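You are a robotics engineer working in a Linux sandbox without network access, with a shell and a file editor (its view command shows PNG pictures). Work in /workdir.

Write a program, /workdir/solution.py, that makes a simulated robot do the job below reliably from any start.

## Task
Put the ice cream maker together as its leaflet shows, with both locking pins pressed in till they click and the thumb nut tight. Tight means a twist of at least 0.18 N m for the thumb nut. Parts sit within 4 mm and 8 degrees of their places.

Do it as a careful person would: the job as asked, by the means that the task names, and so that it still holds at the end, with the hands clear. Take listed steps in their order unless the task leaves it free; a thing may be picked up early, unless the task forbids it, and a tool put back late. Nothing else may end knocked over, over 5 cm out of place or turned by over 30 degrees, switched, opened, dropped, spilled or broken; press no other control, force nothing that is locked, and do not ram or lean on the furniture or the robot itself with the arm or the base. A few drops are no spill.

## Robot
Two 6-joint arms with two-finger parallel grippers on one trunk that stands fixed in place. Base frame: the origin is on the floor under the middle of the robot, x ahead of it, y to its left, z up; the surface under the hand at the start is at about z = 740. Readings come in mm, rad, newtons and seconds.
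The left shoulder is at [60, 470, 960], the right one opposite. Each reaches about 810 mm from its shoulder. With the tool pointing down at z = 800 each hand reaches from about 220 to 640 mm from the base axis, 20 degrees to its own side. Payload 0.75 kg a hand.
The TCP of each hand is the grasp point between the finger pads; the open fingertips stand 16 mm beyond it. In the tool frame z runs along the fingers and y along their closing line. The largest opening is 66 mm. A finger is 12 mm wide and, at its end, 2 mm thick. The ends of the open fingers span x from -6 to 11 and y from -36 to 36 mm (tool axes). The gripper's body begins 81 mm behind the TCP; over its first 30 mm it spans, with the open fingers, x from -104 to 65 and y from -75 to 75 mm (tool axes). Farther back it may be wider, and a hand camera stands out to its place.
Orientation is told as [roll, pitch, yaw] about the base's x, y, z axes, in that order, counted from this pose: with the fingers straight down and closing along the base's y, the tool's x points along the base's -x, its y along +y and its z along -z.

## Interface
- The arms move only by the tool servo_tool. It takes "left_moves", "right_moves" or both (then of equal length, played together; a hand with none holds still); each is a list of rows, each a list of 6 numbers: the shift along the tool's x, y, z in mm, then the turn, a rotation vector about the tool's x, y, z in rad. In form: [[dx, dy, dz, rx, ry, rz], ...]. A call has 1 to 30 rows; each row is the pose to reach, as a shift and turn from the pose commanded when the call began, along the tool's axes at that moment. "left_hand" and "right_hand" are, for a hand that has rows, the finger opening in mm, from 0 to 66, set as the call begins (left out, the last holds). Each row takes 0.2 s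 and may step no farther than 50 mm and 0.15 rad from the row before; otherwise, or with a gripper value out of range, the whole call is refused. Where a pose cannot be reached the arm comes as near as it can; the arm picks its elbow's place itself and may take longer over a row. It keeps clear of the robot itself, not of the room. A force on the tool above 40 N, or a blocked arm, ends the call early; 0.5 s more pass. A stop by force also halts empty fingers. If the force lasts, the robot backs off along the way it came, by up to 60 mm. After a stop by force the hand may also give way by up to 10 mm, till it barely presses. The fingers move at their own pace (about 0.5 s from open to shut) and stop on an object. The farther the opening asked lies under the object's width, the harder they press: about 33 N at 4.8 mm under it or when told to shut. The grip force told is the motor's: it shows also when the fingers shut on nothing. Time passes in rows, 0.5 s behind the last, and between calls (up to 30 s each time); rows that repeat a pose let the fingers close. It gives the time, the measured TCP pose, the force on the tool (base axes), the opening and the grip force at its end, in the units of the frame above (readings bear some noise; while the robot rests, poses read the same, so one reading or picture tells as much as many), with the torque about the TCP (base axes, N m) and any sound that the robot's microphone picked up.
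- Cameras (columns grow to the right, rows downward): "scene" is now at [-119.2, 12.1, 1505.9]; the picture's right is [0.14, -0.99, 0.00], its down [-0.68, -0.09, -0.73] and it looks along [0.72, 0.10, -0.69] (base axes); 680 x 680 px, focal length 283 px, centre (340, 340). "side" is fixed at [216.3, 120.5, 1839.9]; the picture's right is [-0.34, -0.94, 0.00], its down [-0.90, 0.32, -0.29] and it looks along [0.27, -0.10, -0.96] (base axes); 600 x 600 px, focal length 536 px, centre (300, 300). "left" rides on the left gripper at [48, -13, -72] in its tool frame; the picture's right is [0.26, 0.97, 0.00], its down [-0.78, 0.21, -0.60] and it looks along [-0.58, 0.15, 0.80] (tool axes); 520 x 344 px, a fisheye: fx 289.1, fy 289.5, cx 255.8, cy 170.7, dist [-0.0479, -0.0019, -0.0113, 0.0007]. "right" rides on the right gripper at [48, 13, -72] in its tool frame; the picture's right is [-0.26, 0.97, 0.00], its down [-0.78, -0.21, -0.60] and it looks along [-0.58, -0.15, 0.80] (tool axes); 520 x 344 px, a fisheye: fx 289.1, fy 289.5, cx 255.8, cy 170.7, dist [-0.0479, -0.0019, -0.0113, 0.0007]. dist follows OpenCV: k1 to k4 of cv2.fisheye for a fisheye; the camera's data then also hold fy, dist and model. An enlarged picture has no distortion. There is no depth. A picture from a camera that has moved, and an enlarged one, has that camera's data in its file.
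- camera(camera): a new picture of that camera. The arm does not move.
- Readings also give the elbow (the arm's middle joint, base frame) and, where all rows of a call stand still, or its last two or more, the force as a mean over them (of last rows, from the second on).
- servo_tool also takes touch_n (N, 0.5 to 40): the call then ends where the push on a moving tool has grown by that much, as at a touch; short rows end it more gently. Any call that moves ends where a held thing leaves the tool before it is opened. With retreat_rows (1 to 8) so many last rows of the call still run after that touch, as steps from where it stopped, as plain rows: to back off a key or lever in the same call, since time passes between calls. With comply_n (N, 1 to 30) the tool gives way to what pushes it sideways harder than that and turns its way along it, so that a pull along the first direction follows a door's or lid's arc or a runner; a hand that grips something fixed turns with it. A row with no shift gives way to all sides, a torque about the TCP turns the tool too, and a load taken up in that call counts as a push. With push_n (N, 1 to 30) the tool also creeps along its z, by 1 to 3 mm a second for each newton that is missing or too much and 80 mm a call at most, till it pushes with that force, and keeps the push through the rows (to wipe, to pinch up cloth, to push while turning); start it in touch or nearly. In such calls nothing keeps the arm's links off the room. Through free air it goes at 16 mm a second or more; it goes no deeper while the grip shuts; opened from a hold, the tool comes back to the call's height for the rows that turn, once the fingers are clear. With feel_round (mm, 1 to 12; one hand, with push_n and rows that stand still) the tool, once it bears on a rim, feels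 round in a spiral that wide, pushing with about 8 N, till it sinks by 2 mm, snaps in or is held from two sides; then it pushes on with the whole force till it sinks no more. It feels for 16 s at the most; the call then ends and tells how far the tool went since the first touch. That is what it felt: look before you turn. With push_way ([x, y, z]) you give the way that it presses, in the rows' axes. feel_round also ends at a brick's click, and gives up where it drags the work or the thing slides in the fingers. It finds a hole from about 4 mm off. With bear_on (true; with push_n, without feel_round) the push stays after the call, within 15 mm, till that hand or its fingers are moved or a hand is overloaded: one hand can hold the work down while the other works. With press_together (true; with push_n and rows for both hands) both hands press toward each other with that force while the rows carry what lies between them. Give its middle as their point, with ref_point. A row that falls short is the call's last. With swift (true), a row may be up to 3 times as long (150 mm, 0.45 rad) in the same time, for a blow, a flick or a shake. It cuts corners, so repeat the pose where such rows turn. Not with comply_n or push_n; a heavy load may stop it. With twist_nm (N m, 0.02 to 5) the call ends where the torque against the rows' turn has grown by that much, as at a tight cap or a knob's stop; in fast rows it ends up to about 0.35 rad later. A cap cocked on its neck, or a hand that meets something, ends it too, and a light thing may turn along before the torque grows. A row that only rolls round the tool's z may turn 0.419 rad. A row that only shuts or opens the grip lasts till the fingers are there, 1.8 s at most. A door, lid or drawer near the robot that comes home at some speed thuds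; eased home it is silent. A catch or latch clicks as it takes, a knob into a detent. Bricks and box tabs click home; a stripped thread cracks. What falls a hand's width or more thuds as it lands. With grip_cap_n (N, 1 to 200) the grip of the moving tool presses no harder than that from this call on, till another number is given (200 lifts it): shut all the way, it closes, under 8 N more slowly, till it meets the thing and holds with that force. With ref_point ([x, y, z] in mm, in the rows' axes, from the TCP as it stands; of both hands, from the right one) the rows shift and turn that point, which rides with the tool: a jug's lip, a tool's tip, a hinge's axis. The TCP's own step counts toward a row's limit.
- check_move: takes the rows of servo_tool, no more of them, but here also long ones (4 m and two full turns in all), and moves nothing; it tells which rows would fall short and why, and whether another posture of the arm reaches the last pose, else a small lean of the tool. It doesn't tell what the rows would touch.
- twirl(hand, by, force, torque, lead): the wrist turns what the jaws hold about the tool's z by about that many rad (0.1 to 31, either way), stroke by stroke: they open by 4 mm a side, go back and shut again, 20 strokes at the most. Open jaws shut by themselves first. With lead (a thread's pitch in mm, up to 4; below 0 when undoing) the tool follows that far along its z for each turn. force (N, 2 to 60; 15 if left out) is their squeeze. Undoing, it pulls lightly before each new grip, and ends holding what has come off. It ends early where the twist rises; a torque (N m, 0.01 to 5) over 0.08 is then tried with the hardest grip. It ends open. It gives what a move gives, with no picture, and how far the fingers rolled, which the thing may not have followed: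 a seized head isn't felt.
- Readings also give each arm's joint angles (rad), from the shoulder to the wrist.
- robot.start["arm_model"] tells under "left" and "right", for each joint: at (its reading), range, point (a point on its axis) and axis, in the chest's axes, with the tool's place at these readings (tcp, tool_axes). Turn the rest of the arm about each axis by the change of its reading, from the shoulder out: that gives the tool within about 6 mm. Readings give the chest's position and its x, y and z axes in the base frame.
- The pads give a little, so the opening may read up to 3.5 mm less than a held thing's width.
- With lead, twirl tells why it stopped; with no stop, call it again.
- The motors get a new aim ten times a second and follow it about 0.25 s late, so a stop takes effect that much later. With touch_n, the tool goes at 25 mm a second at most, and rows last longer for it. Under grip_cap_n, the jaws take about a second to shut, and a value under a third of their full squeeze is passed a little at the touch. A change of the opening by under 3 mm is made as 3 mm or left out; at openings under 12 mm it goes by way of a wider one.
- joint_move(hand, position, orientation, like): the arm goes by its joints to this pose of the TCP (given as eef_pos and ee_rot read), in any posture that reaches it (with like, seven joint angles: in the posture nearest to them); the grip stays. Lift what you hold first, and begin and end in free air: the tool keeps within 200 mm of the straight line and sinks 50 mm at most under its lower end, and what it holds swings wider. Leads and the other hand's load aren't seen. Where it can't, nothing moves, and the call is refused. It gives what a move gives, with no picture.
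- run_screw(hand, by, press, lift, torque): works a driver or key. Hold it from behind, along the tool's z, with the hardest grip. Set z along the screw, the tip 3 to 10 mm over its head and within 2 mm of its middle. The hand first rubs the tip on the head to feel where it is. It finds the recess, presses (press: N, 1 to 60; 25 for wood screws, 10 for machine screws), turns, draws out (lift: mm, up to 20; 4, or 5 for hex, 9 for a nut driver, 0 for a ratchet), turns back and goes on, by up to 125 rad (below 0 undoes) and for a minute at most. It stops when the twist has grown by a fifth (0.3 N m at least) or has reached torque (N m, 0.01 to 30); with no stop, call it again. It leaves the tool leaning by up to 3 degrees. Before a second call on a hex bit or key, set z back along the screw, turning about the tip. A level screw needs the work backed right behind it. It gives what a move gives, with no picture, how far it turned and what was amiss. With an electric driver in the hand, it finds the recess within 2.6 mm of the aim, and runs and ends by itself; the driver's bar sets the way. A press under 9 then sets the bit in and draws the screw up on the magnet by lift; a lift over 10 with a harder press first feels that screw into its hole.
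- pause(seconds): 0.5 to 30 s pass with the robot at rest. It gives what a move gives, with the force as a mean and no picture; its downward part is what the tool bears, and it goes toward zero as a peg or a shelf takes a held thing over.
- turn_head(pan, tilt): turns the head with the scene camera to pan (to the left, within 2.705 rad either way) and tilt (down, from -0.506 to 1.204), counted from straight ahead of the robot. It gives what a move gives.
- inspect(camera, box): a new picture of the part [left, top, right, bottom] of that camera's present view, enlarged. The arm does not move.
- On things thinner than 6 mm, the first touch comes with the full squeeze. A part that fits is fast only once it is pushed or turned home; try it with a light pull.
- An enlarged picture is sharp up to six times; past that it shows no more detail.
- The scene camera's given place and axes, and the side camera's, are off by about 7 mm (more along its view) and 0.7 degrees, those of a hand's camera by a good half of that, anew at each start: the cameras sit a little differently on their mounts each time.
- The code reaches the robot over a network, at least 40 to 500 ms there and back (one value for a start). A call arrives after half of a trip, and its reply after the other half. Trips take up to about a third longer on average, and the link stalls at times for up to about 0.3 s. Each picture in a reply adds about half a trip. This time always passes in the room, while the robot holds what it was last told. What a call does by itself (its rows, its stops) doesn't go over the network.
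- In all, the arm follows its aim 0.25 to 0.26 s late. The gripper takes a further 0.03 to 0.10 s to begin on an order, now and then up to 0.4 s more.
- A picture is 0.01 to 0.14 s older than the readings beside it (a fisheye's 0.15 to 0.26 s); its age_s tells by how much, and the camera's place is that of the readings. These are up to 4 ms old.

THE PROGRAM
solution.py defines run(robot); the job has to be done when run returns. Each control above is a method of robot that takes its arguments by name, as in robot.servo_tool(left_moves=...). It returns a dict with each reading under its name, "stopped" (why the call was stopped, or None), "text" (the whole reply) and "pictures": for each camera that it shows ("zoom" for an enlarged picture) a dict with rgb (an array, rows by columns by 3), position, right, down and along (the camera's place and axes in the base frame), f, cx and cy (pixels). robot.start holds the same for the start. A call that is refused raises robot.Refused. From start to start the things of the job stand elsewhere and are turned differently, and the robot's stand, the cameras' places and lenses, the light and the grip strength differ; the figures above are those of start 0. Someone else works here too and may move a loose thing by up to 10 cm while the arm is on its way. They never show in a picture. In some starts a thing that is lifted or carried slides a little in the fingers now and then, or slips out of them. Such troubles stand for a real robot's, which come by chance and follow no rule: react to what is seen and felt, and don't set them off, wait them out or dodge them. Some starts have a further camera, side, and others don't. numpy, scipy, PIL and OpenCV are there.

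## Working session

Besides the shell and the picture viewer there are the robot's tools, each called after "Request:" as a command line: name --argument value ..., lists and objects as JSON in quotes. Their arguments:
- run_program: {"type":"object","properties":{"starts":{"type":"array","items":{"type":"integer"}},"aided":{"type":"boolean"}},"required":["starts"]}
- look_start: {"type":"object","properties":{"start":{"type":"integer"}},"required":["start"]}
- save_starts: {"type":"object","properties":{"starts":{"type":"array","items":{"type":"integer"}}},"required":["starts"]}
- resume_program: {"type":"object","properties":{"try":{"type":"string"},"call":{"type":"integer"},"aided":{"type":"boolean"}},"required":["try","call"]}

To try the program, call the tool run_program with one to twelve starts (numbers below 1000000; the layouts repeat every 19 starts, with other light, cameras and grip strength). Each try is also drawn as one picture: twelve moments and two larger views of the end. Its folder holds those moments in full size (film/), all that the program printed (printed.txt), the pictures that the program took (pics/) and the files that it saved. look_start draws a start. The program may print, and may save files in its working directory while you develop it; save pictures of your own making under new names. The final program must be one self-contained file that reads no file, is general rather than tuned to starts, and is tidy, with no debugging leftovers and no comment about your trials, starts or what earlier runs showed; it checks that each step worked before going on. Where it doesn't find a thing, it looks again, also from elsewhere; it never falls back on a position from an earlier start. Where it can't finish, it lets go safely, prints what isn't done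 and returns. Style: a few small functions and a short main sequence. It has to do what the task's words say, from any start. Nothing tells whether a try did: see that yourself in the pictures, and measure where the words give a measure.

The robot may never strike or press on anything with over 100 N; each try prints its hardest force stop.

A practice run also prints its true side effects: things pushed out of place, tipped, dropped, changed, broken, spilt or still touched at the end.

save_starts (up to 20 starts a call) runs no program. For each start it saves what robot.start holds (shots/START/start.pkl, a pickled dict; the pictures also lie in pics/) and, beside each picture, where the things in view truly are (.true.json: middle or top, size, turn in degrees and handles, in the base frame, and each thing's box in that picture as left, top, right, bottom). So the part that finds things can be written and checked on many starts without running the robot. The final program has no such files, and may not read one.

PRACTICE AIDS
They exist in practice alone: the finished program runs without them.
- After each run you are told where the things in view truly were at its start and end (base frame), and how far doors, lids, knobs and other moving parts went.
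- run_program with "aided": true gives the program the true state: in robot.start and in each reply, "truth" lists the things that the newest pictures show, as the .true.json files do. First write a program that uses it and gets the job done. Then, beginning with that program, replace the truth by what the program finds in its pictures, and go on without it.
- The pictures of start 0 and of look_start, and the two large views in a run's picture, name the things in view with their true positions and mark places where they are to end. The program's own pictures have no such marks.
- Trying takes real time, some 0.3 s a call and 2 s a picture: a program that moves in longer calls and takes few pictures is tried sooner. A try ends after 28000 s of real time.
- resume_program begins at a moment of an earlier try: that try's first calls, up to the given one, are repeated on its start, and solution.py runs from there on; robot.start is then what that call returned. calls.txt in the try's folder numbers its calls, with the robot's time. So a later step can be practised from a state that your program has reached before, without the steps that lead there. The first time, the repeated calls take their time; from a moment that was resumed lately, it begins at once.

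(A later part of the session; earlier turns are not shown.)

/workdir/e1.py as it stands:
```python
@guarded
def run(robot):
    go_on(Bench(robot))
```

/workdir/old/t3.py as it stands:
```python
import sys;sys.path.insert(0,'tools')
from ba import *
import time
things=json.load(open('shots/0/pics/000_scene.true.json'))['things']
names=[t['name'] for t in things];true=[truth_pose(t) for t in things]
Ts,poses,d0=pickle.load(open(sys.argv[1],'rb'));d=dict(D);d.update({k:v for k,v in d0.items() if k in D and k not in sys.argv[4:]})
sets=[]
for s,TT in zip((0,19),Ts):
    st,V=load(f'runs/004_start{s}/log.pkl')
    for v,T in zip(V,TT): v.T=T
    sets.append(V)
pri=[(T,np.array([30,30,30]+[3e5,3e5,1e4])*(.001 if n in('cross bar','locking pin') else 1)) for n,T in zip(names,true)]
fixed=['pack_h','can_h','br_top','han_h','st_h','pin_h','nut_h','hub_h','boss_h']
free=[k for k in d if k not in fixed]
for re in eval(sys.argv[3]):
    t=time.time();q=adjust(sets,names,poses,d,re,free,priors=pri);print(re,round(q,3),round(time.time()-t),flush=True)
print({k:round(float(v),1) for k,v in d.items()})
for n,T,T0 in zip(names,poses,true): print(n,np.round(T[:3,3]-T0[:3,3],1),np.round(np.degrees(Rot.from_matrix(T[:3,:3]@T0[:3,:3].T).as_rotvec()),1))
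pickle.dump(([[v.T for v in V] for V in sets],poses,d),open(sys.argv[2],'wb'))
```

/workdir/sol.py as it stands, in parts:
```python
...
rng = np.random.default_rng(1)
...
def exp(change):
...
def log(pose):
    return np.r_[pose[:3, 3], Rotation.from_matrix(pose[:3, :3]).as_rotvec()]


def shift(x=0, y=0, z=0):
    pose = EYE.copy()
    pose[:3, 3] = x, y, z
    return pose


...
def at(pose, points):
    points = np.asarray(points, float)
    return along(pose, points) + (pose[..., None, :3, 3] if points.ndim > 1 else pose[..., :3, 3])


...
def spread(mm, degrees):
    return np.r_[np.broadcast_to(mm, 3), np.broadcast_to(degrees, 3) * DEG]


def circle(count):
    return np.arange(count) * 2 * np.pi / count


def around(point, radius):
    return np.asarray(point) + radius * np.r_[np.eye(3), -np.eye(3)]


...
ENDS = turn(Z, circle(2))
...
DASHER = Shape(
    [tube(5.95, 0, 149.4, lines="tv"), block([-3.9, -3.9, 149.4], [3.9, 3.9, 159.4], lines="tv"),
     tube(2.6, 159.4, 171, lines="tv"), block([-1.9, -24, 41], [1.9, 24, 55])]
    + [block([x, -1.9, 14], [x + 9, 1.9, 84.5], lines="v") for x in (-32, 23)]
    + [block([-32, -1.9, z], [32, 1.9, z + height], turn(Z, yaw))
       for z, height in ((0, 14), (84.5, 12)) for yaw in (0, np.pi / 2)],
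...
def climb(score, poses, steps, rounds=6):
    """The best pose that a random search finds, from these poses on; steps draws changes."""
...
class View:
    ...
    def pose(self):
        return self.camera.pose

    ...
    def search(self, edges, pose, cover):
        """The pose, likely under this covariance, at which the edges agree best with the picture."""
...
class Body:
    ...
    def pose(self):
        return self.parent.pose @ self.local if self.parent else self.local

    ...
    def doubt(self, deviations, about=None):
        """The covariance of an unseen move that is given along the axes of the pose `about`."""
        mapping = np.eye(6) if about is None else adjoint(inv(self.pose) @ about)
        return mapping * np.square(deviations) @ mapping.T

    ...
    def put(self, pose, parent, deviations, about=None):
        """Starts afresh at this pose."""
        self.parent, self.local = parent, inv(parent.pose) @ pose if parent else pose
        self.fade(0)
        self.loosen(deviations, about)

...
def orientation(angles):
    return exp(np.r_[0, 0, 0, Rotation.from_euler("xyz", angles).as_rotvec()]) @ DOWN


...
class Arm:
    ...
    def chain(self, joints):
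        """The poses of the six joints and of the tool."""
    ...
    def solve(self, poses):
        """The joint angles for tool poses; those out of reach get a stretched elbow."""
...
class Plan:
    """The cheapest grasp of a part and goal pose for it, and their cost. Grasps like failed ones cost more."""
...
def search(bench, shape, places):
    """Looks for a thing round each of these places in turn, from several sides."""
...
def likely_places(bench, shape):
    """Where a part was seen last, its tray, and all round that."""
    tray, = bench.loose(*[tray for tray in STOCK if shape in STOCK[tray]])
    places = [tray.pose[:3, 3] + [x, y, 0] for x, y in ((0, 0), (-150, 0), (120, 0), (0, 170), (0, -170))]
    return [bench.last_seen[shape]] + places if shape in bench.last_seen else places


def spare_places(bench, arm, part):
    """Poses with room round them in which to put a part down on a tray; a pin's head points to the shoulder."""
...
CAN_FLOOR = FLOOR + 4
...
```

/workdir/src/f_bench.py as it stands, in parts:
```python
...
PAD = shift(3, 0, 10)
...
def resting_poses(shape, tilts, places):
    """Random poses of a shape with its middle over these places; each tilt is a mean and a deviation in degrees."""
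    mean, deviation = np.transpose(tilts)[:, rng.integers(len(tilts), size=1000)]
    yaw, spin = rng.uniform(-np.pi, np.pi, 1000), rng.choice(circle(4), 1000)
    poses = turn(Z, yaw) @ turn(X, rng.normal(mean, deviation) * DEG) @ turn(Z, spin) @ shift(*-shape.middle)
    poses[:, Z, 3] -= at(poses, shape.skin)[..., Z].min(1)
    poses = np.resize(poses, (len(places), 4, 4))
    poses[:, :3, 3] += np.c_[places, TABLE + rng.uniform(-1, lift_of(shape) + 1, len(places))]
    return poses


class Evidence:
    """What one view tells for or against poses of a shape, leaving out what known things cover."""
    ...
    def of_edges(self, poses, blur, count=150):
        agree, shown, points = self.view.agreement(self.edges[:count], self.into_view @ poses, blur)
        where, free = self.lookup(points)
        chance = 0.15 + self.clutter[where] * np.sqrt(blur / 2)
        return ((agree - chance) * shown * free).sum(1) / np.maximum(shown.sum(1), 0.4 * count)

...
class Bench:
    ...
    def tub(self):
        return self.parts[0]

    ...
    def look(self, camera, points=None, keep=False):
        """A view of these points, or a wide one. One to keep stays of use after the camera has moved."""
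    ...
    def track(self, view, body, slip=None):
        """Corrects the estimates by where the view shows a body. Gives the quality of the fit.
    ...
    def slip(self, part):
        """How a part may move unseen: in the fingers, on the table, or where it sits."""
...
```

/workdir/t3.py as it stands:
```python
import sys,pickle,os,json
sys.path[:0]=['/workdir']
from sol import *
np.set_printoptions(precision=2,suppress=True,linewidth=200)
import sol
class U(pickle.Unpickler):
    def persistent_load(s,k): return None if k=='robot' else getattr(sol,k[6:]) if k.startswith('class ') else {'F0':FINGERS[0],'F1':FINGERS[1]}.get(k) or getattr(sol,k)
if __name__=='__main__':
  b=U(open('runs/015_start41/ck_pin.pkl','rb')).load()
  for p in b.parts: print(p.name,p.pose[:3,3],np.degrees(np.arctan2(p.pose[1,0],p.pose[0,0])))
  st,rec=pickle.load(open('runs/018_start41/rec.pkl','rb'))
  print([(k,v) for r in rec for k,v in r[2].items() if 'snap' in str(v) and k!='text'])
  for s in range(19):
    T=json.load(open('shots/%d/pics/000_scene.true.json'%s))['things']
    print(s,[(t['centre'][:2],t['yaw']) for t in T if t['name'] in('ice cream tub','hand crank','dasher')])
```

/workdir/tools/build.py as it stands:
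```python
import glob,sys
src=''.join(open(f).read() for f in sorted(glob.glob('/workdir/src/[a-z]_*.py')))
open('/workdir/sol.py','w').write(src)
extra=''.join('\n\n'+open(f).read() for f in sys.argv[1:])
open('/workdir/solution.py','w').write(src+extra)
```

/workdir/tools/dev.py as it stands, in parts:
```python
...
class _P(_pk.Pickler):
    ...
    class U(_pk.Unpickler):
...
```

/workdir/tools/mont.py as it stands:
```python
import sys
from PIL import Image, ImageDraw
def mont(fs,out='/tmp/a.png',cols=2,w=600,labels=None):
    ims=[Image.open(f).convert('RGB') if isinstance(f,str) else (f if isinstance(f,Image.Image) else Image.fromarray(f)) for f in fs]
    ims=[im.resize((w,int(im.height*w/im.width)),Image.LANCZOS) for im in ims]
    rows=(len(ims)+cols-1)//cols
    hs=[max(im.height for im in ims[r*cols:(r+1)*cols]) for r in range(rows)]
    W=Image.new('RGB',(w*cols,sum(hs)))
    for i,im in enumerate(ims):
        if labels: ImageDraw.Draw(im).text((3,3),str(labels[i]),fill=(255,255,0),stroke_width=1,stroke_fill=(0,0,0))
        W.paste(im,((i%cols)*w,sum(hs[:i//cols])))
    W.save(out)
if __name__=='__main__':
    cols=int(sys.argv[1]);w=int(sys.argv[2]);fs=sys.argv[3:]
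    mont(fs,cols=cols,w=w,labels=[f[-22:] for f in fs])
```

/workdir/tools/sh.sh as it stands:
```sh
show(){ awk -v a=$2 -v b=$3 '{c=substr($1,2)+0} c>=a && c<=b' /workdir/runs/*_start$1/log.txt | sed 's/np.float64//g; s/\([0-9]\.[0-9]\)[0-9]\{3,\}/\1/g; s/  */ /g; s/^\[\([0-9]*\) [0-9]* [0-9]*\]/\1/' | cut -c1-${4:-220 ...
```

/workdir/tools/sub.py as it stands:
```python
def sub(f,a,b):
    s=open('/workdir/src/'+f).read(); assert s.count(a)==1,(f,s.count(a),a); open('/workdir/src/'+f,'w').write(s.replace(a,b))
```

View /tmp/a.png

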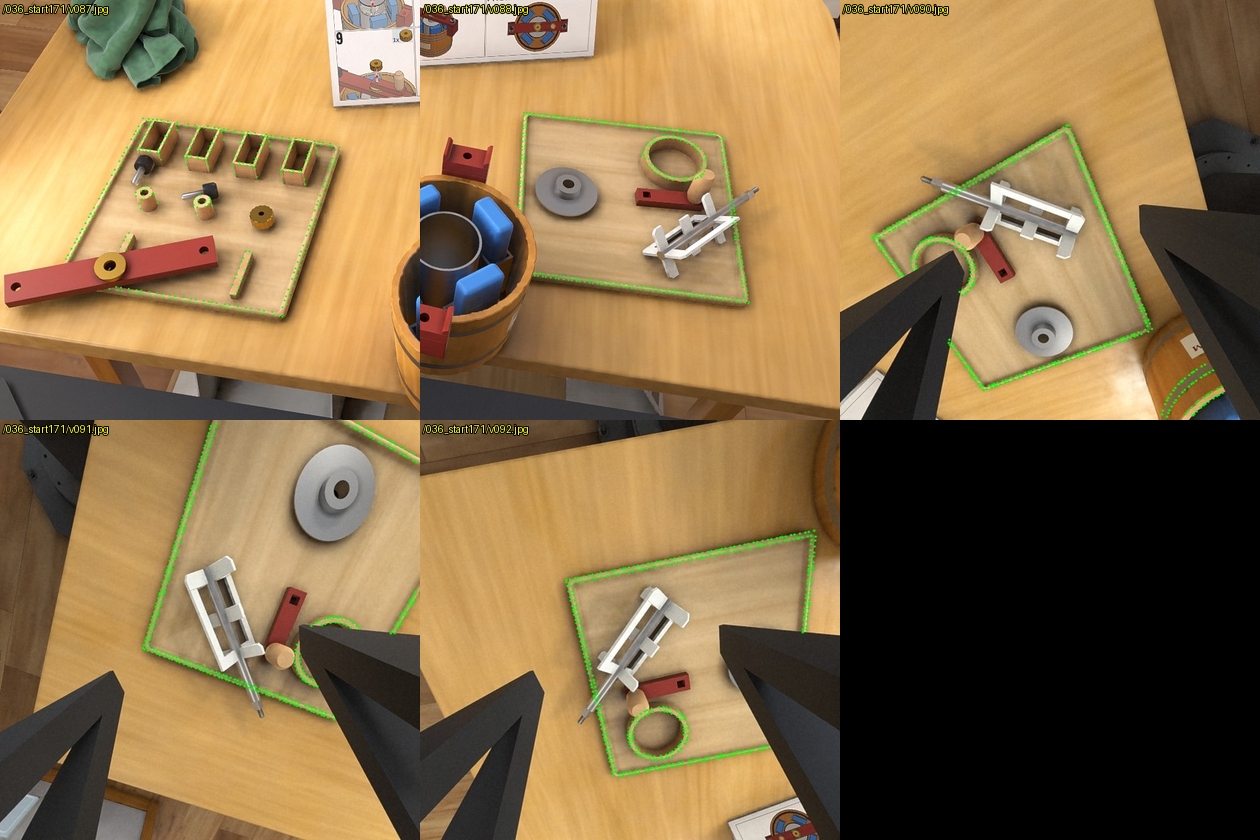

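```bash
cd /workdir; cat > /tmp/t_lie.py <<'E'
from t3 import *
import time
R='runs/036_start171/'
st,rec=pickle.load(open(R+'rec.pkl','rb'))
class Replay:
    Refused=KeyError
    def __init__(s,i): s.i=i;s.start=st
    def __getattr__(s,k):
        def f(**kw):
            kk,_,r=rec[s.i];s.i+=1;assert kk==k,(kk,k,s.i)
            r=dict(r);r['pictures']={n:{**p,'rgb':cv2.imdecode(p['rgb'],1)} for n,p in r['pictures'].items()};return r
        return f
def load(name,i):
    b=U(open(R+name,'rb')).load();b.robot=Replay(i)
    for a in b.arms:a.robot=b.robot
    return b
if __name__=='__main__':
    b=load('ck_5_273.pkl',273)
    d0=sol.detect
    def d(*a):
        p,s=d0(*a);print('detect',s,at(p,DASHER.middle),np.degrees(np.arccos(p[2,2])));return p,s
    sol.detect=d
    part=search(b,DASHER,likely_places(b,DASHER))
    print(part.pose)
    goals=b.tub.pose@shift(z=CAN_FLOOR)@ENDS
    for arm in b.arms:
        p=Plan(b,arm,part,goals,135);print(p.cost,np.degrees(np.arccos(-p.grasp.pose[2,2])),arm.solve(part.pose@p.grasp.pose),arm.solve(p.goal@p.grasp.pose))
        p=Plan(b,arm,part,spare_places(b,arm,part),40);print('aside',p.cost,np.degrees(np.arccos(-p.grasp.pose[2,2])),arm.solve(part.pose@p.grasp.pose),arm.solve(p.goal@p.grasp.pose))
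E
python3 - <<'E'
import sys;sys.path.insert(0,'tools')
from sub import sub
sub('f_bench.py',"rng.choice(circle(4), 1000)","rng.choice(circle(8 if shape is DASHER else 4), 1000)")
E
python3 tools/build.py tools/dev.py e1.py; PYTHONPATH=/workdir python3 /tmp/t_lie.py
```

```text
Traceback (most recent call last):
  File "/tmp/t_lie.py", line 1, in <module>
    from t3 import *
  File "/workdir/t3.py", line 3, in <module>
    from sol import *
  File "/workdir/sol.py", line 10, in <module>
    import cv2
ModuleNotFoundError: No module named 'cv2'
```

```bash
cd /workdir; echo "PP=$PYTHONPATH"; cp /tmp/t_lie.py tlie.py; time python3 tlie.py
```

```text
detect 1.449013368124335 [ 465.38 -287.28  768.97] 90.56157670407713
[[   0.49    0.5     0.71  404.51]
 [   0.51    0.5    -0.7  -227.12]
 [  -0.71    0.71   -0.01  770.05]
 [   0.      0.      0.      1.  ]]
335.54831341531843 56.000000000000014 [-0.93  1.43  0.2  -0.71  2.04 -0.1 ] [-0.85  0.36  1.99 -1.66  0.55  2.11]
aside 335.2168878610849 56.000000000000014 [-0.93  1.43  0.2  -0.71  2.04 -0.1 ] [-0.98  0.47  1.84  0.93  1.39 -2.35]
2.47726867387639 48.00000000000001 [0.06 0.95 1.21 0.61 1.48 0.58] [ 0.81  0.74  1.19  0.87  1.34 -1.86]
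aside 2.1186917475093225 48.00000000000001 [0.04 0.91 1.3  0.69 1.4  0.43] [ 0.12  0.41  1.85  0.9   1.22 -2.19]
real	0m7.133s
user	0m9.581s
sys	0m0.447s
```

```bash
cd /workdir; cat > tsl.py <<'E'
from tlie import *
def regain(b,views,arm):
    part=arm.load
    cover=part.doubt(spread([10,1,10],[2,14,2]),arm.hand.pose@PAD)+part.doubt(spread(0,[0,0,20]),shift(*(arm.hand.pose@PAD)[:3,3]))
    evidence=[Evidence(view,part.shape,[]) for view in views]
    def draw(n): return rng.multivariate_normal(np.zeros(6),cover,n,method='eigh',check_valid='ignore')
    def score(poses,scale): return sum(e.of_edges(poses,max(2,10*scale)) for e in evidence)
    return climb(score,part.pose@exp(draw(6000)),lambda n:0.4*draw(n),10)
for k in range(6):
    b=load('ck_trouble_251.pkl',249)
    arm=b.arms[1];part=arm.load
    pts=np.r_[at(part.pose,part.shape.skin),around(part.pose[:3,3],55)]
    views=[b.look(c,pts) for c in (arm.camera,b.scene)]
    t=time.time();p,s=regain(b,views,arm)
    print(s,log(inv(part.pose)@p)*[1,1,1,57,57,57],time.time()-t)
    part.put(p,arm.hand,spread(2,3),shift(*at(p,part.shape.middle)))
    print([b.track(v,part,b.slip(part)) for v in views],log(inv(arm.hand.pose@PAD)@part.pose@shift(z=154))*[1,1,1,57,57,57])
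E
python3 tsl.py
```

```text
0.6501265565380769 [ 12.54  22.39 -27.7    9.01  -3.86 -15.33] 2.284191131591797
[np.float64(0.83), np.float64(0.805)] [   3.53    0.49    7.6   124.45 -124.41  -10.07]
0.6380583424393497 [ 12.36  22.56 -27.88   9.07  -3.76 -15.27] 2.417767286300659
[np.float64(0.835), np.float64(0.7925)] [   3.53    0.48    7.64  124.45 -124.42  -10.06]
0.6454910126211781 [ 12.35  22.34 -27.37   9.07  -3.78 -15.8 ] 2.691770553588867
[np.float64(0.835), np.float64(0.7975)] [   3.54    0.5     7.57  124.46 -124.41  -10.07]
0.6373639346118749 [ 12.42  22.33 -28.03   8.78  -3.9  -15.46] 2.7783308029174805
[np.float64(0.845), np.float64(0.8)] [   3.52    0.49    7.68  124.46 -124.41  -10.07]
0.6280557493126753 [ 12.21  22.35 -26.88   9.14  -3.67 -15.45] 2.8982174396514893
[np.float64(0.8425), np.float64(0.8025)] [   3.56    0.5     7.58  124.47 -124.41  -10.06]
0.5988316520492512 [ 12.42  21.82 -26.87   8.75  -4.15 -15.46] 2.772772789001465
[np.float64(0.845), np.float64(0.8)] [   3.56    0.5     7.56  124.46 -124.41  -10.06]
```

```bash
cd /workdir; . tools/sh.sh; grep -n "Trouble\|TEXT" runs/036_start177/log.txt | cut -c1-260 | tail -12; echo; show 180 770 792 170; echo; show 188 570 606 170
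```

```text
743:[440 991 4301] TEXT servo_tool ["right joints allow a turn about the tool's z of: [2.443, -3.491]", 'heard: snap']
844:[507 1156 5055] TEXT servo_tool ["left joints allow a turn about the tool's z of: [2.967, -3.142]", 'heard: snap']
1112:[747 1598 7880] Trouble: the left arm is held back
1114:[749 1602 7893] Trouble: the left arm is held back
1115:[750 1605 7900] TEXT servo_tool ["left joints allow a turn about the tool's z of: [5.061, -1.047]", 'stops so far: 1, the hardest at 43 N', 'stopped in row 11 (left hand): the force on the tool passed its limit at 43 N (the readings are from after the sto
1116:[750 1605 7900] Trouble: the left arm stopped: stopped in row 11 (left hand): the force on the tool passed its limit at 43 N (the readings are from after the stop) (hand on the other arm); the commanded pose is now the measured one
1118:[755 1623 7946] Trouble: the right arm is held back

770 move left 1 [319. -1. 937.] err [-0.9 0.6 -1.7] w 35.60
771 move left 1 [319. -1. 938.] err [-0.6 0.5 -0.2] w 35.60
772 grip left 0 26.60 32.90 [-1.6, 4.9, -0.5]
774 roll -2.14 0.16 -2.16 26.30 [321.3 -0.3 937.5]
775 roll -1.89 0.28 -1.92 25.50 [322.2 0.1 936.7]
777 grip left 35 35.60 0.20 [-1.1, 3.3, -4.5]
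778 roll -2.60 -0.02 -2.60 35.60 [320. 0. 938.2]
779 pic 153 left f467 tub 0.65 [ 0.1 0.3 0.7 0.1 -0. -0. ]
779 pic 153 left f467 thumb nut 0.90 [-0.2 -0.5 0. 0.2 0.1 8.5]
780 move left 1 [318. -1. 938.] err [-1.2 0.3 -0.7] w 35.60
781 grip left 0 25.80 32.90 [5.8, -8.1, 0.4]
783 roll -2.15 0.38 -2.18 25.80 [319.7 -0.7 938. ]
785 grip left 35 34.70 0.10 [-0.7, 1.5, -5.3]
786 roll -2.60 -0.03 -2.60 34.70 [319.4 0.1 939.4]
787 pic 154 left f467 tub 0.64 [0.1 0.1 0.8 0.1 0. 0. ]
787 pic 154 left f467 thumb nut 0.93 [ 0.1 0.2 -0. 0.1 0. 2.1]
788 move left 1 [319. -1. 942.] err [-0.6 0.5 3.3] w 34.70
789 move left 1 [320. -1. 943.] err [0.6 0.7 5. ] w 34.70
790 move left 1 [320. -3. 946.] err [ 0.2 -1.6 7.6] w 34.70
790 Trouble: the left hand does not get to its place
790 CHECKPOINT trouble_790 call 790
791 move left 1 [319. -3. 946.] err [-0.1 -0. 0.2] w 44.80
792 move left 5 [314. -2. 987.] err [-0.3 -1.4 -9.5] w 44.80

570 move left 1 [328. -5. 945.] err [0.6 0.5 1.6] w 35.30
571 grip left 0 25.40 32.90 [2.2, -3.6, -0.9]
573 roll 2.60 0.06 2.60 25.20 [326.7 -5.3 945.9]
575 grip left 35 35.30 0.10 [6.5, -9.8, 4.1]
577 roll -2.60 -0.03 -2.60 35.30 [327.8 -5.4 945.2]
578 pic 142 left f468 tub 0.76 [-0.1 -0.1 -0. -0.1 0. -0.1]
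578 pic 142 left f468 thumb nut 0.93 [ 0.1 0.3 0. -0. 0.1 -5.2]
579 move left 1 [327. -7. 946.] err [-1.1 -1.2 2.7] w 35.30
580 move left 1 [328. -6. 948.] err [0.1 0. 5.4] w 35.30
581 move left 1 [328. -6. 941.] err [ 0.6 0. -2.1] w 35.30
582 move left 1 [328. -6. 940.] err [ 0.4 -0.3 -2.5] w 35.30
583 move left 1 [328. -6. 939.] err [-0.2 -0.4 -3.6] w 35.30
583 Trouble: the left hand does not get to its place
583 CHECKPOINT trouble_583 call 583
584 move left 1 [328. -6. 939.] err [ 0.2 -0.2 -0.2] w 45.20
585 move left 5 [329. -5. 982.] err [ 1.4 0.7 -6.6] w 45.20
587 move left 27 [ 300. 558. 1081.] err [-0.2 -1.8 1.4] w 45.20
589 move right 1 [259. -29. 931.] err [-0.2 -0.2 -1.1] w 34.40
590 move right 5 [210. -46. 929.] err [-0.6 -2.4 -4.2] w 34.40
592 move right 36 [ 297. -561. 1084.] err [-2.9 -0.8 4.1] w 34.40
594 pic 143 scene f1063 tub 0.89 [ 0. -0.6 0. 0. 0. 0.1]
595 pic 144 scene f1205 tray 0.85 [ 0.3 0.2 -0. -0. -0. 0.1]
596 pic 145 scene f1181 tray 0.91 [ 0.7 0.7 0. -0. 0. -0.1]
596 CHECKPOINT 14_596 call 596
597 plan left crank [327. -7. 907.] cost 1.40 w 22.40 38.40 pitch 80 q [-1.6 0.9 1.2 1.5 1.7 -2.1] [-1.6 0.9 1.2 1.5 1.7 -2.1] 0.1s
597 plan right crank [327. -7. 907.] cost 0.99 w 22.40 38.40 pitch 80 q [ 1.6 0.6 1.8 -1.7 1.5 2.5] [ 1.6 0.6 1.8 -1.7 1.5 2.5] 0.1s
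599 move right 35 [211. -32. 933.] err [ 1. 1.7 -3.2] w 38.30
600 pic 147 right f764 tub 0.75 [10.2 13. -0.1 -0. 0. -7.7]
600 pic 147 right f764 crank 0.55 [-0.2 -0.8 1.5 -1.1 1.7 -0.6]
600 SIGHT crank tilt 10 TRUE ([294.0, -13.0, 933.0], -163.0, 7) est-true [ -5.4 -14.3 0.1]
601 move right 4 [228. -33. 933.] err [-0.3 -1.5 -1.6] w 38.30
602 pic 148 right f764 tub 0.72 [-8.4 12.3 0.6 -0. -0. -5.7]
602 pic 148 right f764 crank 0.44 [ 0. 0. 0. 0. 0. -0.]
602 Trouble: the crank is not where it was
602 CHECKPOINT trouble_602 call 602
604 move right 1 [229. -32. 932.] err [ 0. 1.1 -1. ] w 48.20
605 move right 5 [178. -33. 928.] err [-0.8 -0.8 -4.4] w 48.20
```

```bash
cd /workdir; cat > thome.py <<'E'
from t3 import *
for run,ck,a,z in (('180','ck_trouble_790.pkl',776,791),('188','ck_trouble_583.pkl',569,584),('175','ck_trouble_398.pkl',392,399),('189','ck_trouble_54.pkl',47,55)):
    R='runs/036_start%s/'%run
    st,rec=pickle.load(open(R+'rec.pkl','rb'));b=U(open(R+ck,'rb')).load()
    name='left' if 'left_moves' in rec[z-2][1] else 'right'
    arm=b.arms[name=='right'];print(run,name,'lags',np.degrees(arm.lags).round(2).tolist())
    # commanded pose backwards from the checkpoint
    cmd=arm.chain(arm.command)[-1];out=[]
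    for i in range(z-2,a-1,-1):
        k,kw,r=rec[i]
        if k!='servo_tool' or name+'_moves' not in kw: continue
        rows=np.array(kw[name+'_moves']);start=cmd@inv(exp(rows[-1]))
        q=arm.solve(shift(*r[name+'_eef_pos'])@orientation(r[name+'_ee_rot']))
        out.append((i+1,np.degrees(q),np.degrees(arm.solve(start@exp(rows[-2]))),np.degrees(arm.solve(cmd)),r[name+'_eef_pos'],r[name+'_ft_force']));cmd=start
    for o in out[::-1]: print(o[0],'q',o[1][:5],'q-c1',(o[1]-o[2])[:5],'q-c2',(o[1]-o[3])[:5],o[4],o[5])
E
python3 thome.py
```

```text
180 left lags [[-0.27, 0.54, 0.22, -0.06, -0.43, -0.52], [-0.02, 2.03, 1.19, 0.14, -0.06, -0.1]]
777 q [-63.04  35.71  60.7    5.66  78.65] q-c1 [-0.01  2.06  0.86  0.07 -0.21] q-c2 [-0.01  2.06  0.86  0.07 -0.21] [321.5, -1.6, 937.2] [-1.1, 3.3, -4.5]
778 q [-63.04  35.69  60.58   5.59  78.6 ] q-c1 [-0.01  2.04  0.74 -0.   -0.26] q-c2 [-0.01  2.04  0.74 -0.   -0.26] [321.6, -2.3, 938.1] [8.1, -16.2, 1.6]
780 q [-63.34  35.56  60.76   5.63  78.39] q-c1 [-0.07  1.28  1.44  0.15 -0.55] q-c2 [-0.22  1.82  1.03  0.07 -0.43] [319.3, -3.6, 938.4] [2.1, -4.6, -2.2]
781 q [-63.2   35.6   60.61   5.48  78.48] q-c1 [-0.08  1.86  0.87 -0.08 -0.34] q-c2 [-0.08  1.86  0.87 -0.08 -0.34] [320.1, -3.5, 938.8] [5.8, -8.1, 0.4]
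782 q [-63.14  35.43  60.96   5.39  78.15] q-c1 [-0.08 -0.6   0.28  0.02 -0.54] q-c2 [-0.08 -0.6   0.28  0.02 -0.54] [320.2, -3.2, 938.5] [8.5, -15.0, 16.3]
783 q [-63.04  35.41  61.06   5.39  77.94] q-c1 [ 0.02 -0.62  0.39  0.01 -0.75] q-c2 [ 0.02 -0.62  0.39  0.01 -0.75] [321.2, -3.0, 938.2] [3.8, -3.2, 9.6]
784 q [-63.06  35.46  60.94   5.49  78.09] q-c1 [-0.    1.85  0.99  0.04 -0.55] q-c2 [-0.    1.85  0.99  0.04 -0.55] [321.3, -2.9, 938.4] [5.1, -9.0, -2.9]
785 q [-63.01  35.38  60.97   5.4   78.36] q-c1 [ 0.05  1.77  1.01 -0.05 -0.28] q-c2 [ 0.05  1.77  1.01 -0.05 -0.28] [321.0, -1.9, 938.9] [-0.7, 1.5, -5.3]
786 q [-63.01  35.39  60.84   5.33  78.44] q-c1 [ 0.05  1.78  0.88 -0.12 -0.19] q-c2 [ 0.05  1.78  0.88 -0.12 -0.19] [320.9, -2.2, 939.4] [0.8, -1.6, -3.5]
788 q [-63.12  35.3   60.44   5.31  78.68] q-c1 [ 0.03  0.83  1.52 -0.25 -0.52] q-c2 [-0.1   1.4   1.05 -0.16 -0.36] [320.3, -3.4, 942.4] [-3.5, 6.8, -5.3]
789 q [-63.12  35.27  60.21   5.65  78.85] q-c1 [ 0.05  0.52  1.46 -0.01 -0.43] q-c2 [-0.09  1.15  0.95  0.1  -0.25] [321.5, -3.2, 944.0] [-5.9, 12.3, -5.2]
790 q [-63.25  35.3   59.68   5.59  78.92] q-c1 [-0.06  0.25  1.    0.18 -0.18] q-c2 [-0.19  0.94  0.47  0.09 -0.18] [321.1, -5.5, 946.6] [-6.5, 11.1, -3.5]
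188 left lags [[-0.18, 0.82, -0.31, -0.15, 0.1, -0.16], [0.18, 2.88, 0.22, 0.08, 0.22, 0.17]]
570 q [-59.02  41.28  49.01  -1.9   91.66] q-c1 [ 0.34  0.65 -0.08  0.07  0.26] q-c2 [ 0.16  1.62  0.17 -0.09  0.16] [330.2, 7.2, 945.0] [-0.4, 0.8, -1.6]
571 q [-59.16  41.28  48.98  -1.79  91.76] q-c1 [0.01 1.62 0.14 0.01 0.26] q-c2 [0.01 1.62 0.14 0.01 0.26] [329.2, 6.9, 945.2] [2.2, -3.6, -0.9]
572 q [-59.16  41.24  49.03  -1.9   91.6 ] q-c1 [ 0.02  1.58  0.19 -0.1   0.11] q-c2 [ 0.02  1.58  0.19 -0.1   0.11] [329.1, 6.4, 945.3] [-6.0, 9.1, 0.3]
573 q [-59.19  41.26  48.95  -1.84  91.83] q-c1 [-0.01  1.6   0.11 -0.04  0.33] q-c2 [-0.01  1.6   0.11 -0.04  0.33] [328.8, 6.8, 945.6] [3.6, -8.0, 2.5]
574 q [-59.19  41.26  49.04  -1.84  91.73] q-c1 [ 0.04  1.68  0.27 -0.03  0.07] q-c2 [ 0.04  1.68  0.27 -0.03  0.07] [328.8, 6.8, 945.1] [4.5, -9.4, 2.6]
575 q [-59.15  41.26  49.43  -1.84  91.35] q-c1 [ 0.08  1.68  0.66 -0.03 -0.32] q-c2 [ 0.08  1.68  0.66 -0.03 -0.32] [329.1, 7.0, 943.1] [6.5, -9.8, 4.1]
576 q [-59.18  41.24  48.52  -1.77  91.9 ] q-c1 [ 0.05  1.66 -0.24  0.04  0.23] q-c2 [ 0.05  1.66 -0.24  0.04  0.23] [329.7, 5.9, 947.9] [-2.2, 3.3, -1.4]
577 q [-59.14  41.22  49.15  -1.7   91.47] q-c1 [ 0.09  1.64  0.38  0.11 -0.2 ] q-c2 [ 0.09  1.64  0.38  0.11 -0.2 ] [329.9, 6.8, 944.9] [5.5, -7.0, 1.9]
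579 q [-59.32  41.22  49.08  -1.7   91.32] q-c1 [ 0.1   2.35  0.05 -0.13 -0.  ] q-c2 [-0.1   1.36  0.31  0.01 -0.11] [328.8, 5.3, 945.2] [-3.9, 4.5, -2.0]
580 q [-59.16  41.14  48.71  -1.66  91.83] q-c1 [-0.18  0.2   0.21  0.05  0.24] q-c2 [-0.    1.16 -0.04  0.05  0.33] [330.0, 6.5, 947.9] [-8.5, 14.1, -4.8]
581 q [-59.08  41.92  48.75  -1.75  91.65] q-c1 [ 0.08  0.78 -0.35 -0.07  0.34] q-c2 [ 0.08  1.77 -0.13 -0.07  0.29] [330.5, 6.5, 940.4] [6.8, -13.5, 3.0]
582 q [-59.17  41.96  48.74  -1.62  91.61] q-c1 [ 0.17  2.93 -0.5  -0.05  0.38] q-c2 [-0.01  1.97 -0.25  0.09  0.31] [330.3, 6.2, 940.0] [2.0, -2.5, -0.8]
583 q [-59.12  41.87  49.13  -1.9   91.29] q-c1 [ 0.04  3.05 -0.26 -0.02  0.12] q-c2 [ 0.04  2.05  0.02 -0.16  0.04] [329.7, 6.1, 938.9] [1.2, -2.8, -0.4]
175 left lags [[-0.78, -0.94, -0.2, -0.14, -0.06, -0.02], [-0.24, 0.96, 0.94, 0.24, 0.43, 0.15]]
394 q [-35.1   46.75  84.02  40.84  63.58] q-c1 [-0.67 -0.53  0.04 -0.09  0.41] q-c2 [-0.52  0.2   0.56  0.09  0.24] [508.1, 298.1, 765.7] [-7.3, 0.1, 8.5]
395 q [-34.96  46.86  83.95  40.63  63.51] q-c1 [-0.78 -0.75  0.47  0.13  0.56] q-c2 [-0.58  0.04  0.47 -0.03  0.35] [508.2, 298.7, 764.7] [-10.7, 2.0, 10.8]
396 q [-34.74  47.07  83.97  40.77  63.1 ] q-c1 [-0.73 -0.82 -0.05  0.09  0.31] q-c2 [-0.49  0.03  0.47  0.09  0.07] [509.3, 300.0, 762.6] [-4.8, -1.3, 8.8]
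397 q [-34.76  47.1   83.93  40.81  63.22] q-c1 [-0.8  -0.96 -0.14  0.32 -0.07] q-c2 [-0.56 -0.07  0.39  0.16  0.17] [509.2, 300.2, 762.7] [-8.9, 2.3, 8.0]
398 q [-34.7   47.14  83.82  40.65  63.3 ] q-c1 [-0.82 -1.07 -0.33  0.26  0.5 ] q-c2 [-0.56 -0.15  0.22  0.07  0.27] [509.3, 300.3, 762.6] [-7.3, 0.5, 9.2]
189 right lags [[-0.03, 0.83, -0.37, -0.35, -0.27, -0.01], [0.23, 2.97, 1.21, 0.23, 0.21, 0.21]]
48 q [27.31 47.77 51.19 -7.98 79.01] q-c1 [0.28 0.15 1.21 0.18 0.34] q-c2 [ 0.15  1.11  0.46 -0.09  0.17] [575.3, -234.6, 873.0] [-16.7, -7.4, -2.6]
50 q [26.99 50.01 51.8  -8.07 76.33] q-c1 [ 0.22  0.56 -0.36  0.18  0.28] q-c2 [ 0.09  1.51  0.37 -0.09  0.06] [579.1, -236.2, 848.0] [8.8, 3.8, 0.3]
51 q [26.99 49.94 51.91 -8.05 76.08] q-c1 [ 0.1   2.55 -0.43 -0.08  0.15] q-c2 [ 0.1   1.65  0.33 -0.08 -0.09] [579.5, -235.9, 848.1] [12.2, 5.3, 0.6]
52 q [27.01 49.99 51.82 -8.11 76.37] q-c1 [ 0.11  2.82 -0.63  0.15  0.22] q-c2 [ 0.11  1.87  0.16 -0.13  0.22] [578.9, -236.3, 848.0] [-7.0, -3.7, -2.6]
53 q [26.99 49.96 51.84 -8.05 76.45] q-c1 [ 0.08  3.03 -0.77 -0.05  0.51] q-c2 [ 0.08  2.04  0.04 -0.05  0.28] [578.6, -236.4, 848.2] [-8.1, -2.8, -3.1]
54 q [26.94 49.84 52.66 -7.95 75.84] q-c1 [ 0.05  3.13 -0.11  0.3   0.09] q-c2 [ 0.05  2.1   0.73  0.02 -0.18] [577.4, -237.1, 845.2] [4.5, 3.0, -2.4]
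```

```bash
cd /workdir; python3 tools/mont.py 2 600 runs/036_start188/v147.jpg runs/036_start188/v148.jpg; . tools/sh.sh; show 188 606 640 170 | grep -v ' move '; for s in 173 175 177 178 179 180 182 186 187 188 189; do grep -B3 "SIGHT crank" runs/036_start$s/log.txt | grep " tub " | tail -2 | cut -c1-120; done
```

```text
609 pic 149 scene f1063 tub 0.74 [ 2.6 -26.4 0. -0. 0. 13.4]
610 pic 150 scene f1205 tray 0.86 [ 0. 0. -0. -0. -0. -0.]
611 pic 151 scene f1181 tray 0.91 [-0. 0. 0. -0. 0. -0.]
611 CHECKPOINT 14_611 call 611
612 plan left crank [328. -6. 909.] cost 2.14 w 22.40 38.40 pitch 80 q [-1.6 0.9 1.3 1.5 1.7 -2.1] [-1.6 0.9 1.3 1.5 1.7 -2.1] 0.2s
612 plan right crank [328. -6. 909.] cost 1.15 w 22.40 38.40 pitch 80 q [ 1.5 0.6 2. -1.8 1.4 2.6] [ 1.5 0.6 2. -1.8 1.4 2.6] 0.1s
615 pic 153 right f781 tub 0.76 [-0.5 -0.6 -0.7 -0.2 -0.1 -0.4]
615 pic 153 right f781 crank 0.92 [ 1.3 -0. 0.3 0.6 -0.3 -0.4]
615 SIGHT crank tilt 9 TRUE ([294.0, -13.0, 933.0], -163.0, 7) est-true [ 0.6 -3. 0.1]
617 pic 154 right f768 crank 0.90 [-0.8 0.2 -0.7 0.6 -0.8 -0.2]
617 SIGHT crank tilt 8 TRUE ([294.0, -13.0, 933.0], -163.0, 7) est-true [ 1.5 -3. -0.3]
619 grip right 24.40 24.30 0.00 [1.2, -1.5, -0.2]
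623 pic 155 left f572 tub 0.78 [ 0.9 0.4 0.6 -0.1 0. 0.3]
623 pic 155 left f572 thumb nut 0.86 [ 0. 0. -0.4 0.1 -0.1 0. ]
623 pic 156 scene f1589 tub 0.81 [-0.1 -0.3 0. 0. -0. 0.3]
623 pic 156 scene f1589 thumb nut 0.88 [ 0.2 0.2 0.2 -0. -0. -0. ]
623 LOOK thumb nut [ 0.9 -1.3 2.9 0.5 0.5 -106.4] base [ -0.2 2.2 16.8 0.3 0.8 -179.1] hand TRUE ([324.0, -3.0, 929.0], 47.0, 0) est-true [ 3.9 -3.5 0.2]
624 roll -2.20 0.06 -2.21 35.30 [329.1 -3.9 983.4]
625 roll -1.80 0.08 -1.80 35.30 [328.6 -4.4 983. ]
626 roll -1.40 0.02 -1.41 35.30 [329.1 -4.4 983.2]
627 roll -1.00 0.07 -1.01 35.30 [328.4 -4.1 982.6]
628 roll -2.60 -0.04 -2.60 35.30 [328.5 -3.8 981.5]
631 roll -2.60 0.02 -2.60 35.30 [328.6 -5.9 951.3]
632 pic 157 left f468 tub 0.72 [ 0.2 0.4 -0.1 -0.1 -0. -0.4]
632 pic 157 left f468 thumb nut 0.92 [-0.1 -0.1 0.2 -0. 0. 0.3]
636 grip left 0 25.60 32.70 [-4.2, 7.0, 0.3]
638 roll 0.80 0.05 0.80 25.40 [326.9 -5.9 942.7]
640 roll 1.25 0.05 1.24 25.40 [326.7 -5.4 942.4]
[574 1298 5608]   pic 139 left f759 tub 0.79 [-0.4 -1.   0.1 -0.   0.2  0.3]
[576 1302 5622]   pic 140 left f800 tub 0.47 [ 0. -0. -0. -0.  0.  0.]
[532 1356 5800]   pic 138 right f791 tub 0.79 [-3.2  0.1  1.3  0.5 -0.4  0.1]
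[524 1094 4946]   pic 140 right f845 tub 0.63 [-1.9 -1.7  0.1 -0.1 -0.   0.2]
[526 1097 4962]   pic 141 right f854 tub 0.84 [-1.6 -0.   0.6  0.  -0.1  0.1]
[611 1548 6878]   pic 140 right f749 tub 0.53 [-0.8  1.7 -0.2  0.2  0.1 -0.8]
[807 1952 9670]   pic 159 right f787 tub 0.74 [ 0.1 -5.5  2.5 -0.  -0.2 -0.1]
[649 1716 7305]   pic 158 right f794 tub 0.79 [-3.6 14.7  2.2 -0.1 -0.1  9.3]
[651 1722 7326]   pic 159 right f817 tub 0.85 [-1.2  0.1  1.2 -0.1  0.  -0.2]
[590 1418 6022]   pic 154 left f845 tub 0.65 [ 3.1  3.4 -0.3 -0.1  0.  -2.4]
[600 1368 6183]   pic 147 right f764 tub 0.75 [10.2 13.  -0.1 -0.   0.  -7.7]
[615 1405 6301]   pic 153 right f781 tub 0.76 [-0.5 -0.6 -0.7 -0.2 -0.1 -0.4]
[514 1124 4875]   pic 137 left f782 tub 0.73 [1.8 0.5 0.1 0.1 0.  0.2]
```

View /tmp/a.png

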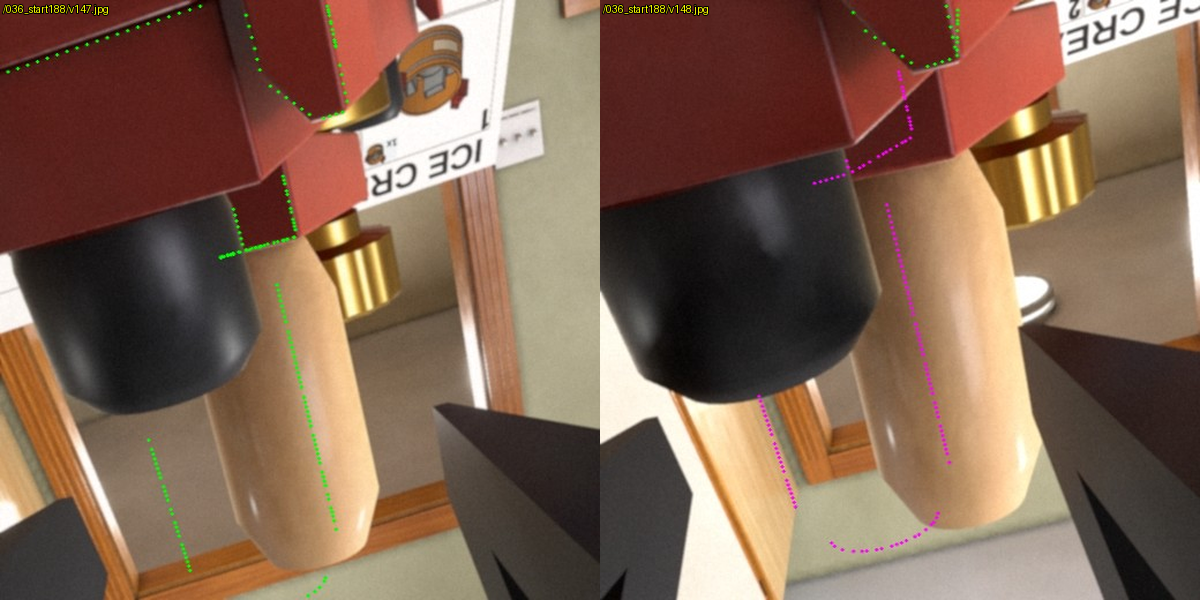

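```bash
cd /workdir; . tools/sh.sh; show 186 640 660 190; python3 tools/mont.py 2 500 runs/036_start186/v158.jpg runs/036_start186/v159.jpg;  grep -h "  pic .* \(tub\|tray\) " runs/036_start*/log.txt | python3 -c "
import sys,re
for l in sys.stdin:
    v=[float(x) for x in re.findall(r'-?\d+\.\d*',l[l.rindex('['):])]
    if max(abs(v[0]),abs(v[1]))>7: print(l.strip()[:120])
" | head -40
```

```text
640 move left 1 [313. 12. 941.] err [ 0.1 -1.1 5.9] w 25.40
640 SINK thumb nut (-4, 4) False [-1.3 -0.1 6.5 0. 0.6 0.5]
641 move left 1 [313. 12. 940.] err [ 0.5 -0. -0.4] w 35.30
642 move left 5 [331. 42. 975.] err [ 2.4 -0.1 -3.4] w 35.30
644 pic 155 left f608 tub 0.72 [0.2 0.2 0.2 0.1 0. 0.3]
644 pic 155 left f608 thumb nut 0.90 [ 0.4 0.3 -1.1 -0.4 0.1 2.9]
644 pic 156 scene f1712 tub 0.79 [-0.2 0.3 0. -0. -0. -0.2]
644 pic 156 scene f1712 thumb nut 0.85 [ 0.5 -0.5 0.6 -0.1 -0.1 0. ]
644 LOOK thumb nut [-0.5 -0.3 6.1 -0.5 0.6 2.1] base [ 1.9 -0.8 16.8 1.1 0.1 -177.5] hand TRUE ([307.0, 5.0, 932.0], 22.0, 0) est-true [3.4 2.8 0. ]
644 SEATED thumb nut [-0.5 -0.3 6.1 -0.5 0.6 2.1]
644 CHECKPOINT 14_644 call 644
645 move left 23 [ 296. 560. 1083.] err [-2.9 -0.8 3.1] w 35.30
646 plan left crank [309. 10. 908.] cost 607.06 w 22.40 38.40 pitch 80 q [-1.2 1.4 0.2 1.1 2.9 1.1] [-1.2 1.4 0.2 1.1 2.9 1.1] 0.0s
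646 plan right crank [309. 10. 908.] cost 0.97 w 22.40 38.40 pitch 80 q [ 0.6 0.5 2. 1.9 1.3 -2.5] [ 0.6 0.5 2. 1.9 1.3 -2.5] 0.2s
648 move right 34 [ 336. -108. 940.] err [ 0.9 -0.8 -1.2] w 38.30
649 pic 158 right f794 tub 0.79 [-3.6 14.7 2.2 -0.1 -0.1 9.3]
649 pic 158 right f794 crank 0.64 [ 1.1 5.1 -1.2 -0.3 0.8 6.8]
649 SIGHT crank tilt 7 TRUE ([313.0, -26.0, 932.0], -79.0, 7) est-true [-0.9 0.8 1. ]
650 move right 6 [342. -78. 937.] err [ 0.7 -0.1 -0.6] w 38.30
651 pic 159 right f817 tub 0.85 [-1.2 0.1 1.2 -0.1 0. -0.2]
651 pic 159 right f817 crank 0.68 [-2.6 -0.5 -0.3 -0.9 -0.5 1. ]
651 SIGHT crank tilt 6 TRUE ([313.0, -26.0, 932.0], -79.0, 7) est-true [-2.5 1.8 1. ]
652 move right 4 [331. -57. 935.] err [ 1.4 0.8 -1.3] w 38.30
653 move right 1 [328. -59. 932.] err [-1.8 -1.1 -4.5] w 38.30
654 move right 1 [330. -57. 936.] err [ 0.6 0.2 -1.1] w 38.30
655 grip right 24.40 24.40 0.10 [1.7, 1.1, -0.7]
657 move left 27 [301. 1. 987.] err [ 3.7 -0.2 -3.5] w 35.30
659 pic 160 left f569 tub 0.22 [-0. 0. 0. 0. 0. 0.]
659 pic 160 left f569 thumb nut 0.86 [ 5.4 -13.3 -0.5 0.1 0.4 -8.6]
659 pic 161 scene f1712 tub 0.72 [ 2.9 -12.2 0. -0. -0. -8.7]
659 pic 161 scene f1712 thumb nut 0.87 [-5.1 6.9 -2.2 0.3 -0.4 7.7]
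659 LOOK thumb nut [ 0.7 1.8 3.8 -0.9 -0. 160.3] base [ 1.9 -1. 16.6 1.1 0. -170.8] hand TRUE ([307.0, 5.0, 932.0], 22.0, 0) est-true [ 5.4 3.2 -2.4]
660 roll -2.20 0.01 -2.20 35.30 [299.5 0.9 983.7]
[6 12 50]   pic 3 left f339 tub 0.88 [ -3.   -9.7 -18.4  -2.5  -1.3  -1.1]
[6 13 59]   pic 3 left f339 tub 0.81 [ 22.2  26.3 -10.    4.5  -0.1   3.1]
[20 84 523]   pic 10 right f339 tub 0.62 [ 0.1 19.2 -2.4  3.6 -2.4 -2.4]
[3 4 20]   pic 1 scene f1091 tub 0.88 [17.8  0.8 24.6 -1.   1.3 -1.2]
[6 12 50]   pic 3 left f339 tub 0.82 [ 7.6 -1.5 -7.5  1.7 -1.5  3.7]
[20 83 500]   pic 10 right f339 tub 0.85 [ 13.5  14.  -13.3   2.1  -2.6   1.9]
[6 14 57]   pic 3 left f339 tub 0.85 [10.6 -5.8 -9.2 -0.5 -2.2  1.1]
[20 89 496]   pic 10 right f339 tub 0.78 [-10.6  -7.5 -22.7  -0.3   2.7   1. ]
[3 5 28]   pic 1 scene f1189 tub 0.84 [ 6.1 15.1  8.5 -0.1 -0.1  0.7]
[6 18 75]   pic 3 left f339 tub 0.86 [ 12.8   2.2 -10.7   0.9  -2.4   3.4]
[6 15 59]   pic 3 left f339 tub 0.84 [ 4.7 21.  -8.6  0.3 -2.2  2.3]
[44 178 811]   pic 18 right f489 tub 0.76 [ -0.8 -12.3  -1.4  -0.2   0.2  -7.5]
[6 14 57]   pic 3 left f339 tub 0.84 [-11.    3.4 -14.9   1.3  -0.4   1.3]
[20 92 551]   pic 10 right f339 tub 0.88 [-16.4   3.5 -18.7  -0.3   4.3   4.7]
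[52 201 915]   pic 22 left f488 tub 0.76 [ 3.9 -7.1 -1.2 -0.1 -0.1  4.3]
[649 1716 7305]   pic 158 right f794 tub 0.79 [-3.6 14.7  2.2 -0.1 -0.1  9.3]
[659 1741 7393]   pic 161 scene f1712 tub 0.72 [  2.9 -12.2   0.   -0.   -0.   -8.7]
[20 83 502]   pic 10 right f339 tub 0.81 [-19.1   9.4 -27.5   3.9   3.3  -0.5]
[6 14 58]   pic 3 left f339 tub 0.85 [ -3.9 -10.6 -17.7  -2.8  -2.1  -0.7]
[20 87 585]   pic 10 right f339 tub 0.75 [18.5 -1.4 -0.2 -0.8 -1.1  1. ]
[600 1368 6183]   pic 147 right f764 tub 0.75 [10.2 13.  -0.1 -0.   0.  -7.7]
[602 1372 6199]   pic 148 right f764 tub 0.72 [-8.4 12.3  0.6 -0.  -0.  -5.7]
[609 1390 6254]   pic 149 scene f1063 tub 0.74 [  2.6 -26.4   0.   -0.    0.   13.4]
[20 84 479]   pic 10 right f339 tub 0.81 [ -6.7  25.1 -23.1   4.3  -1.7  -1.9]
```

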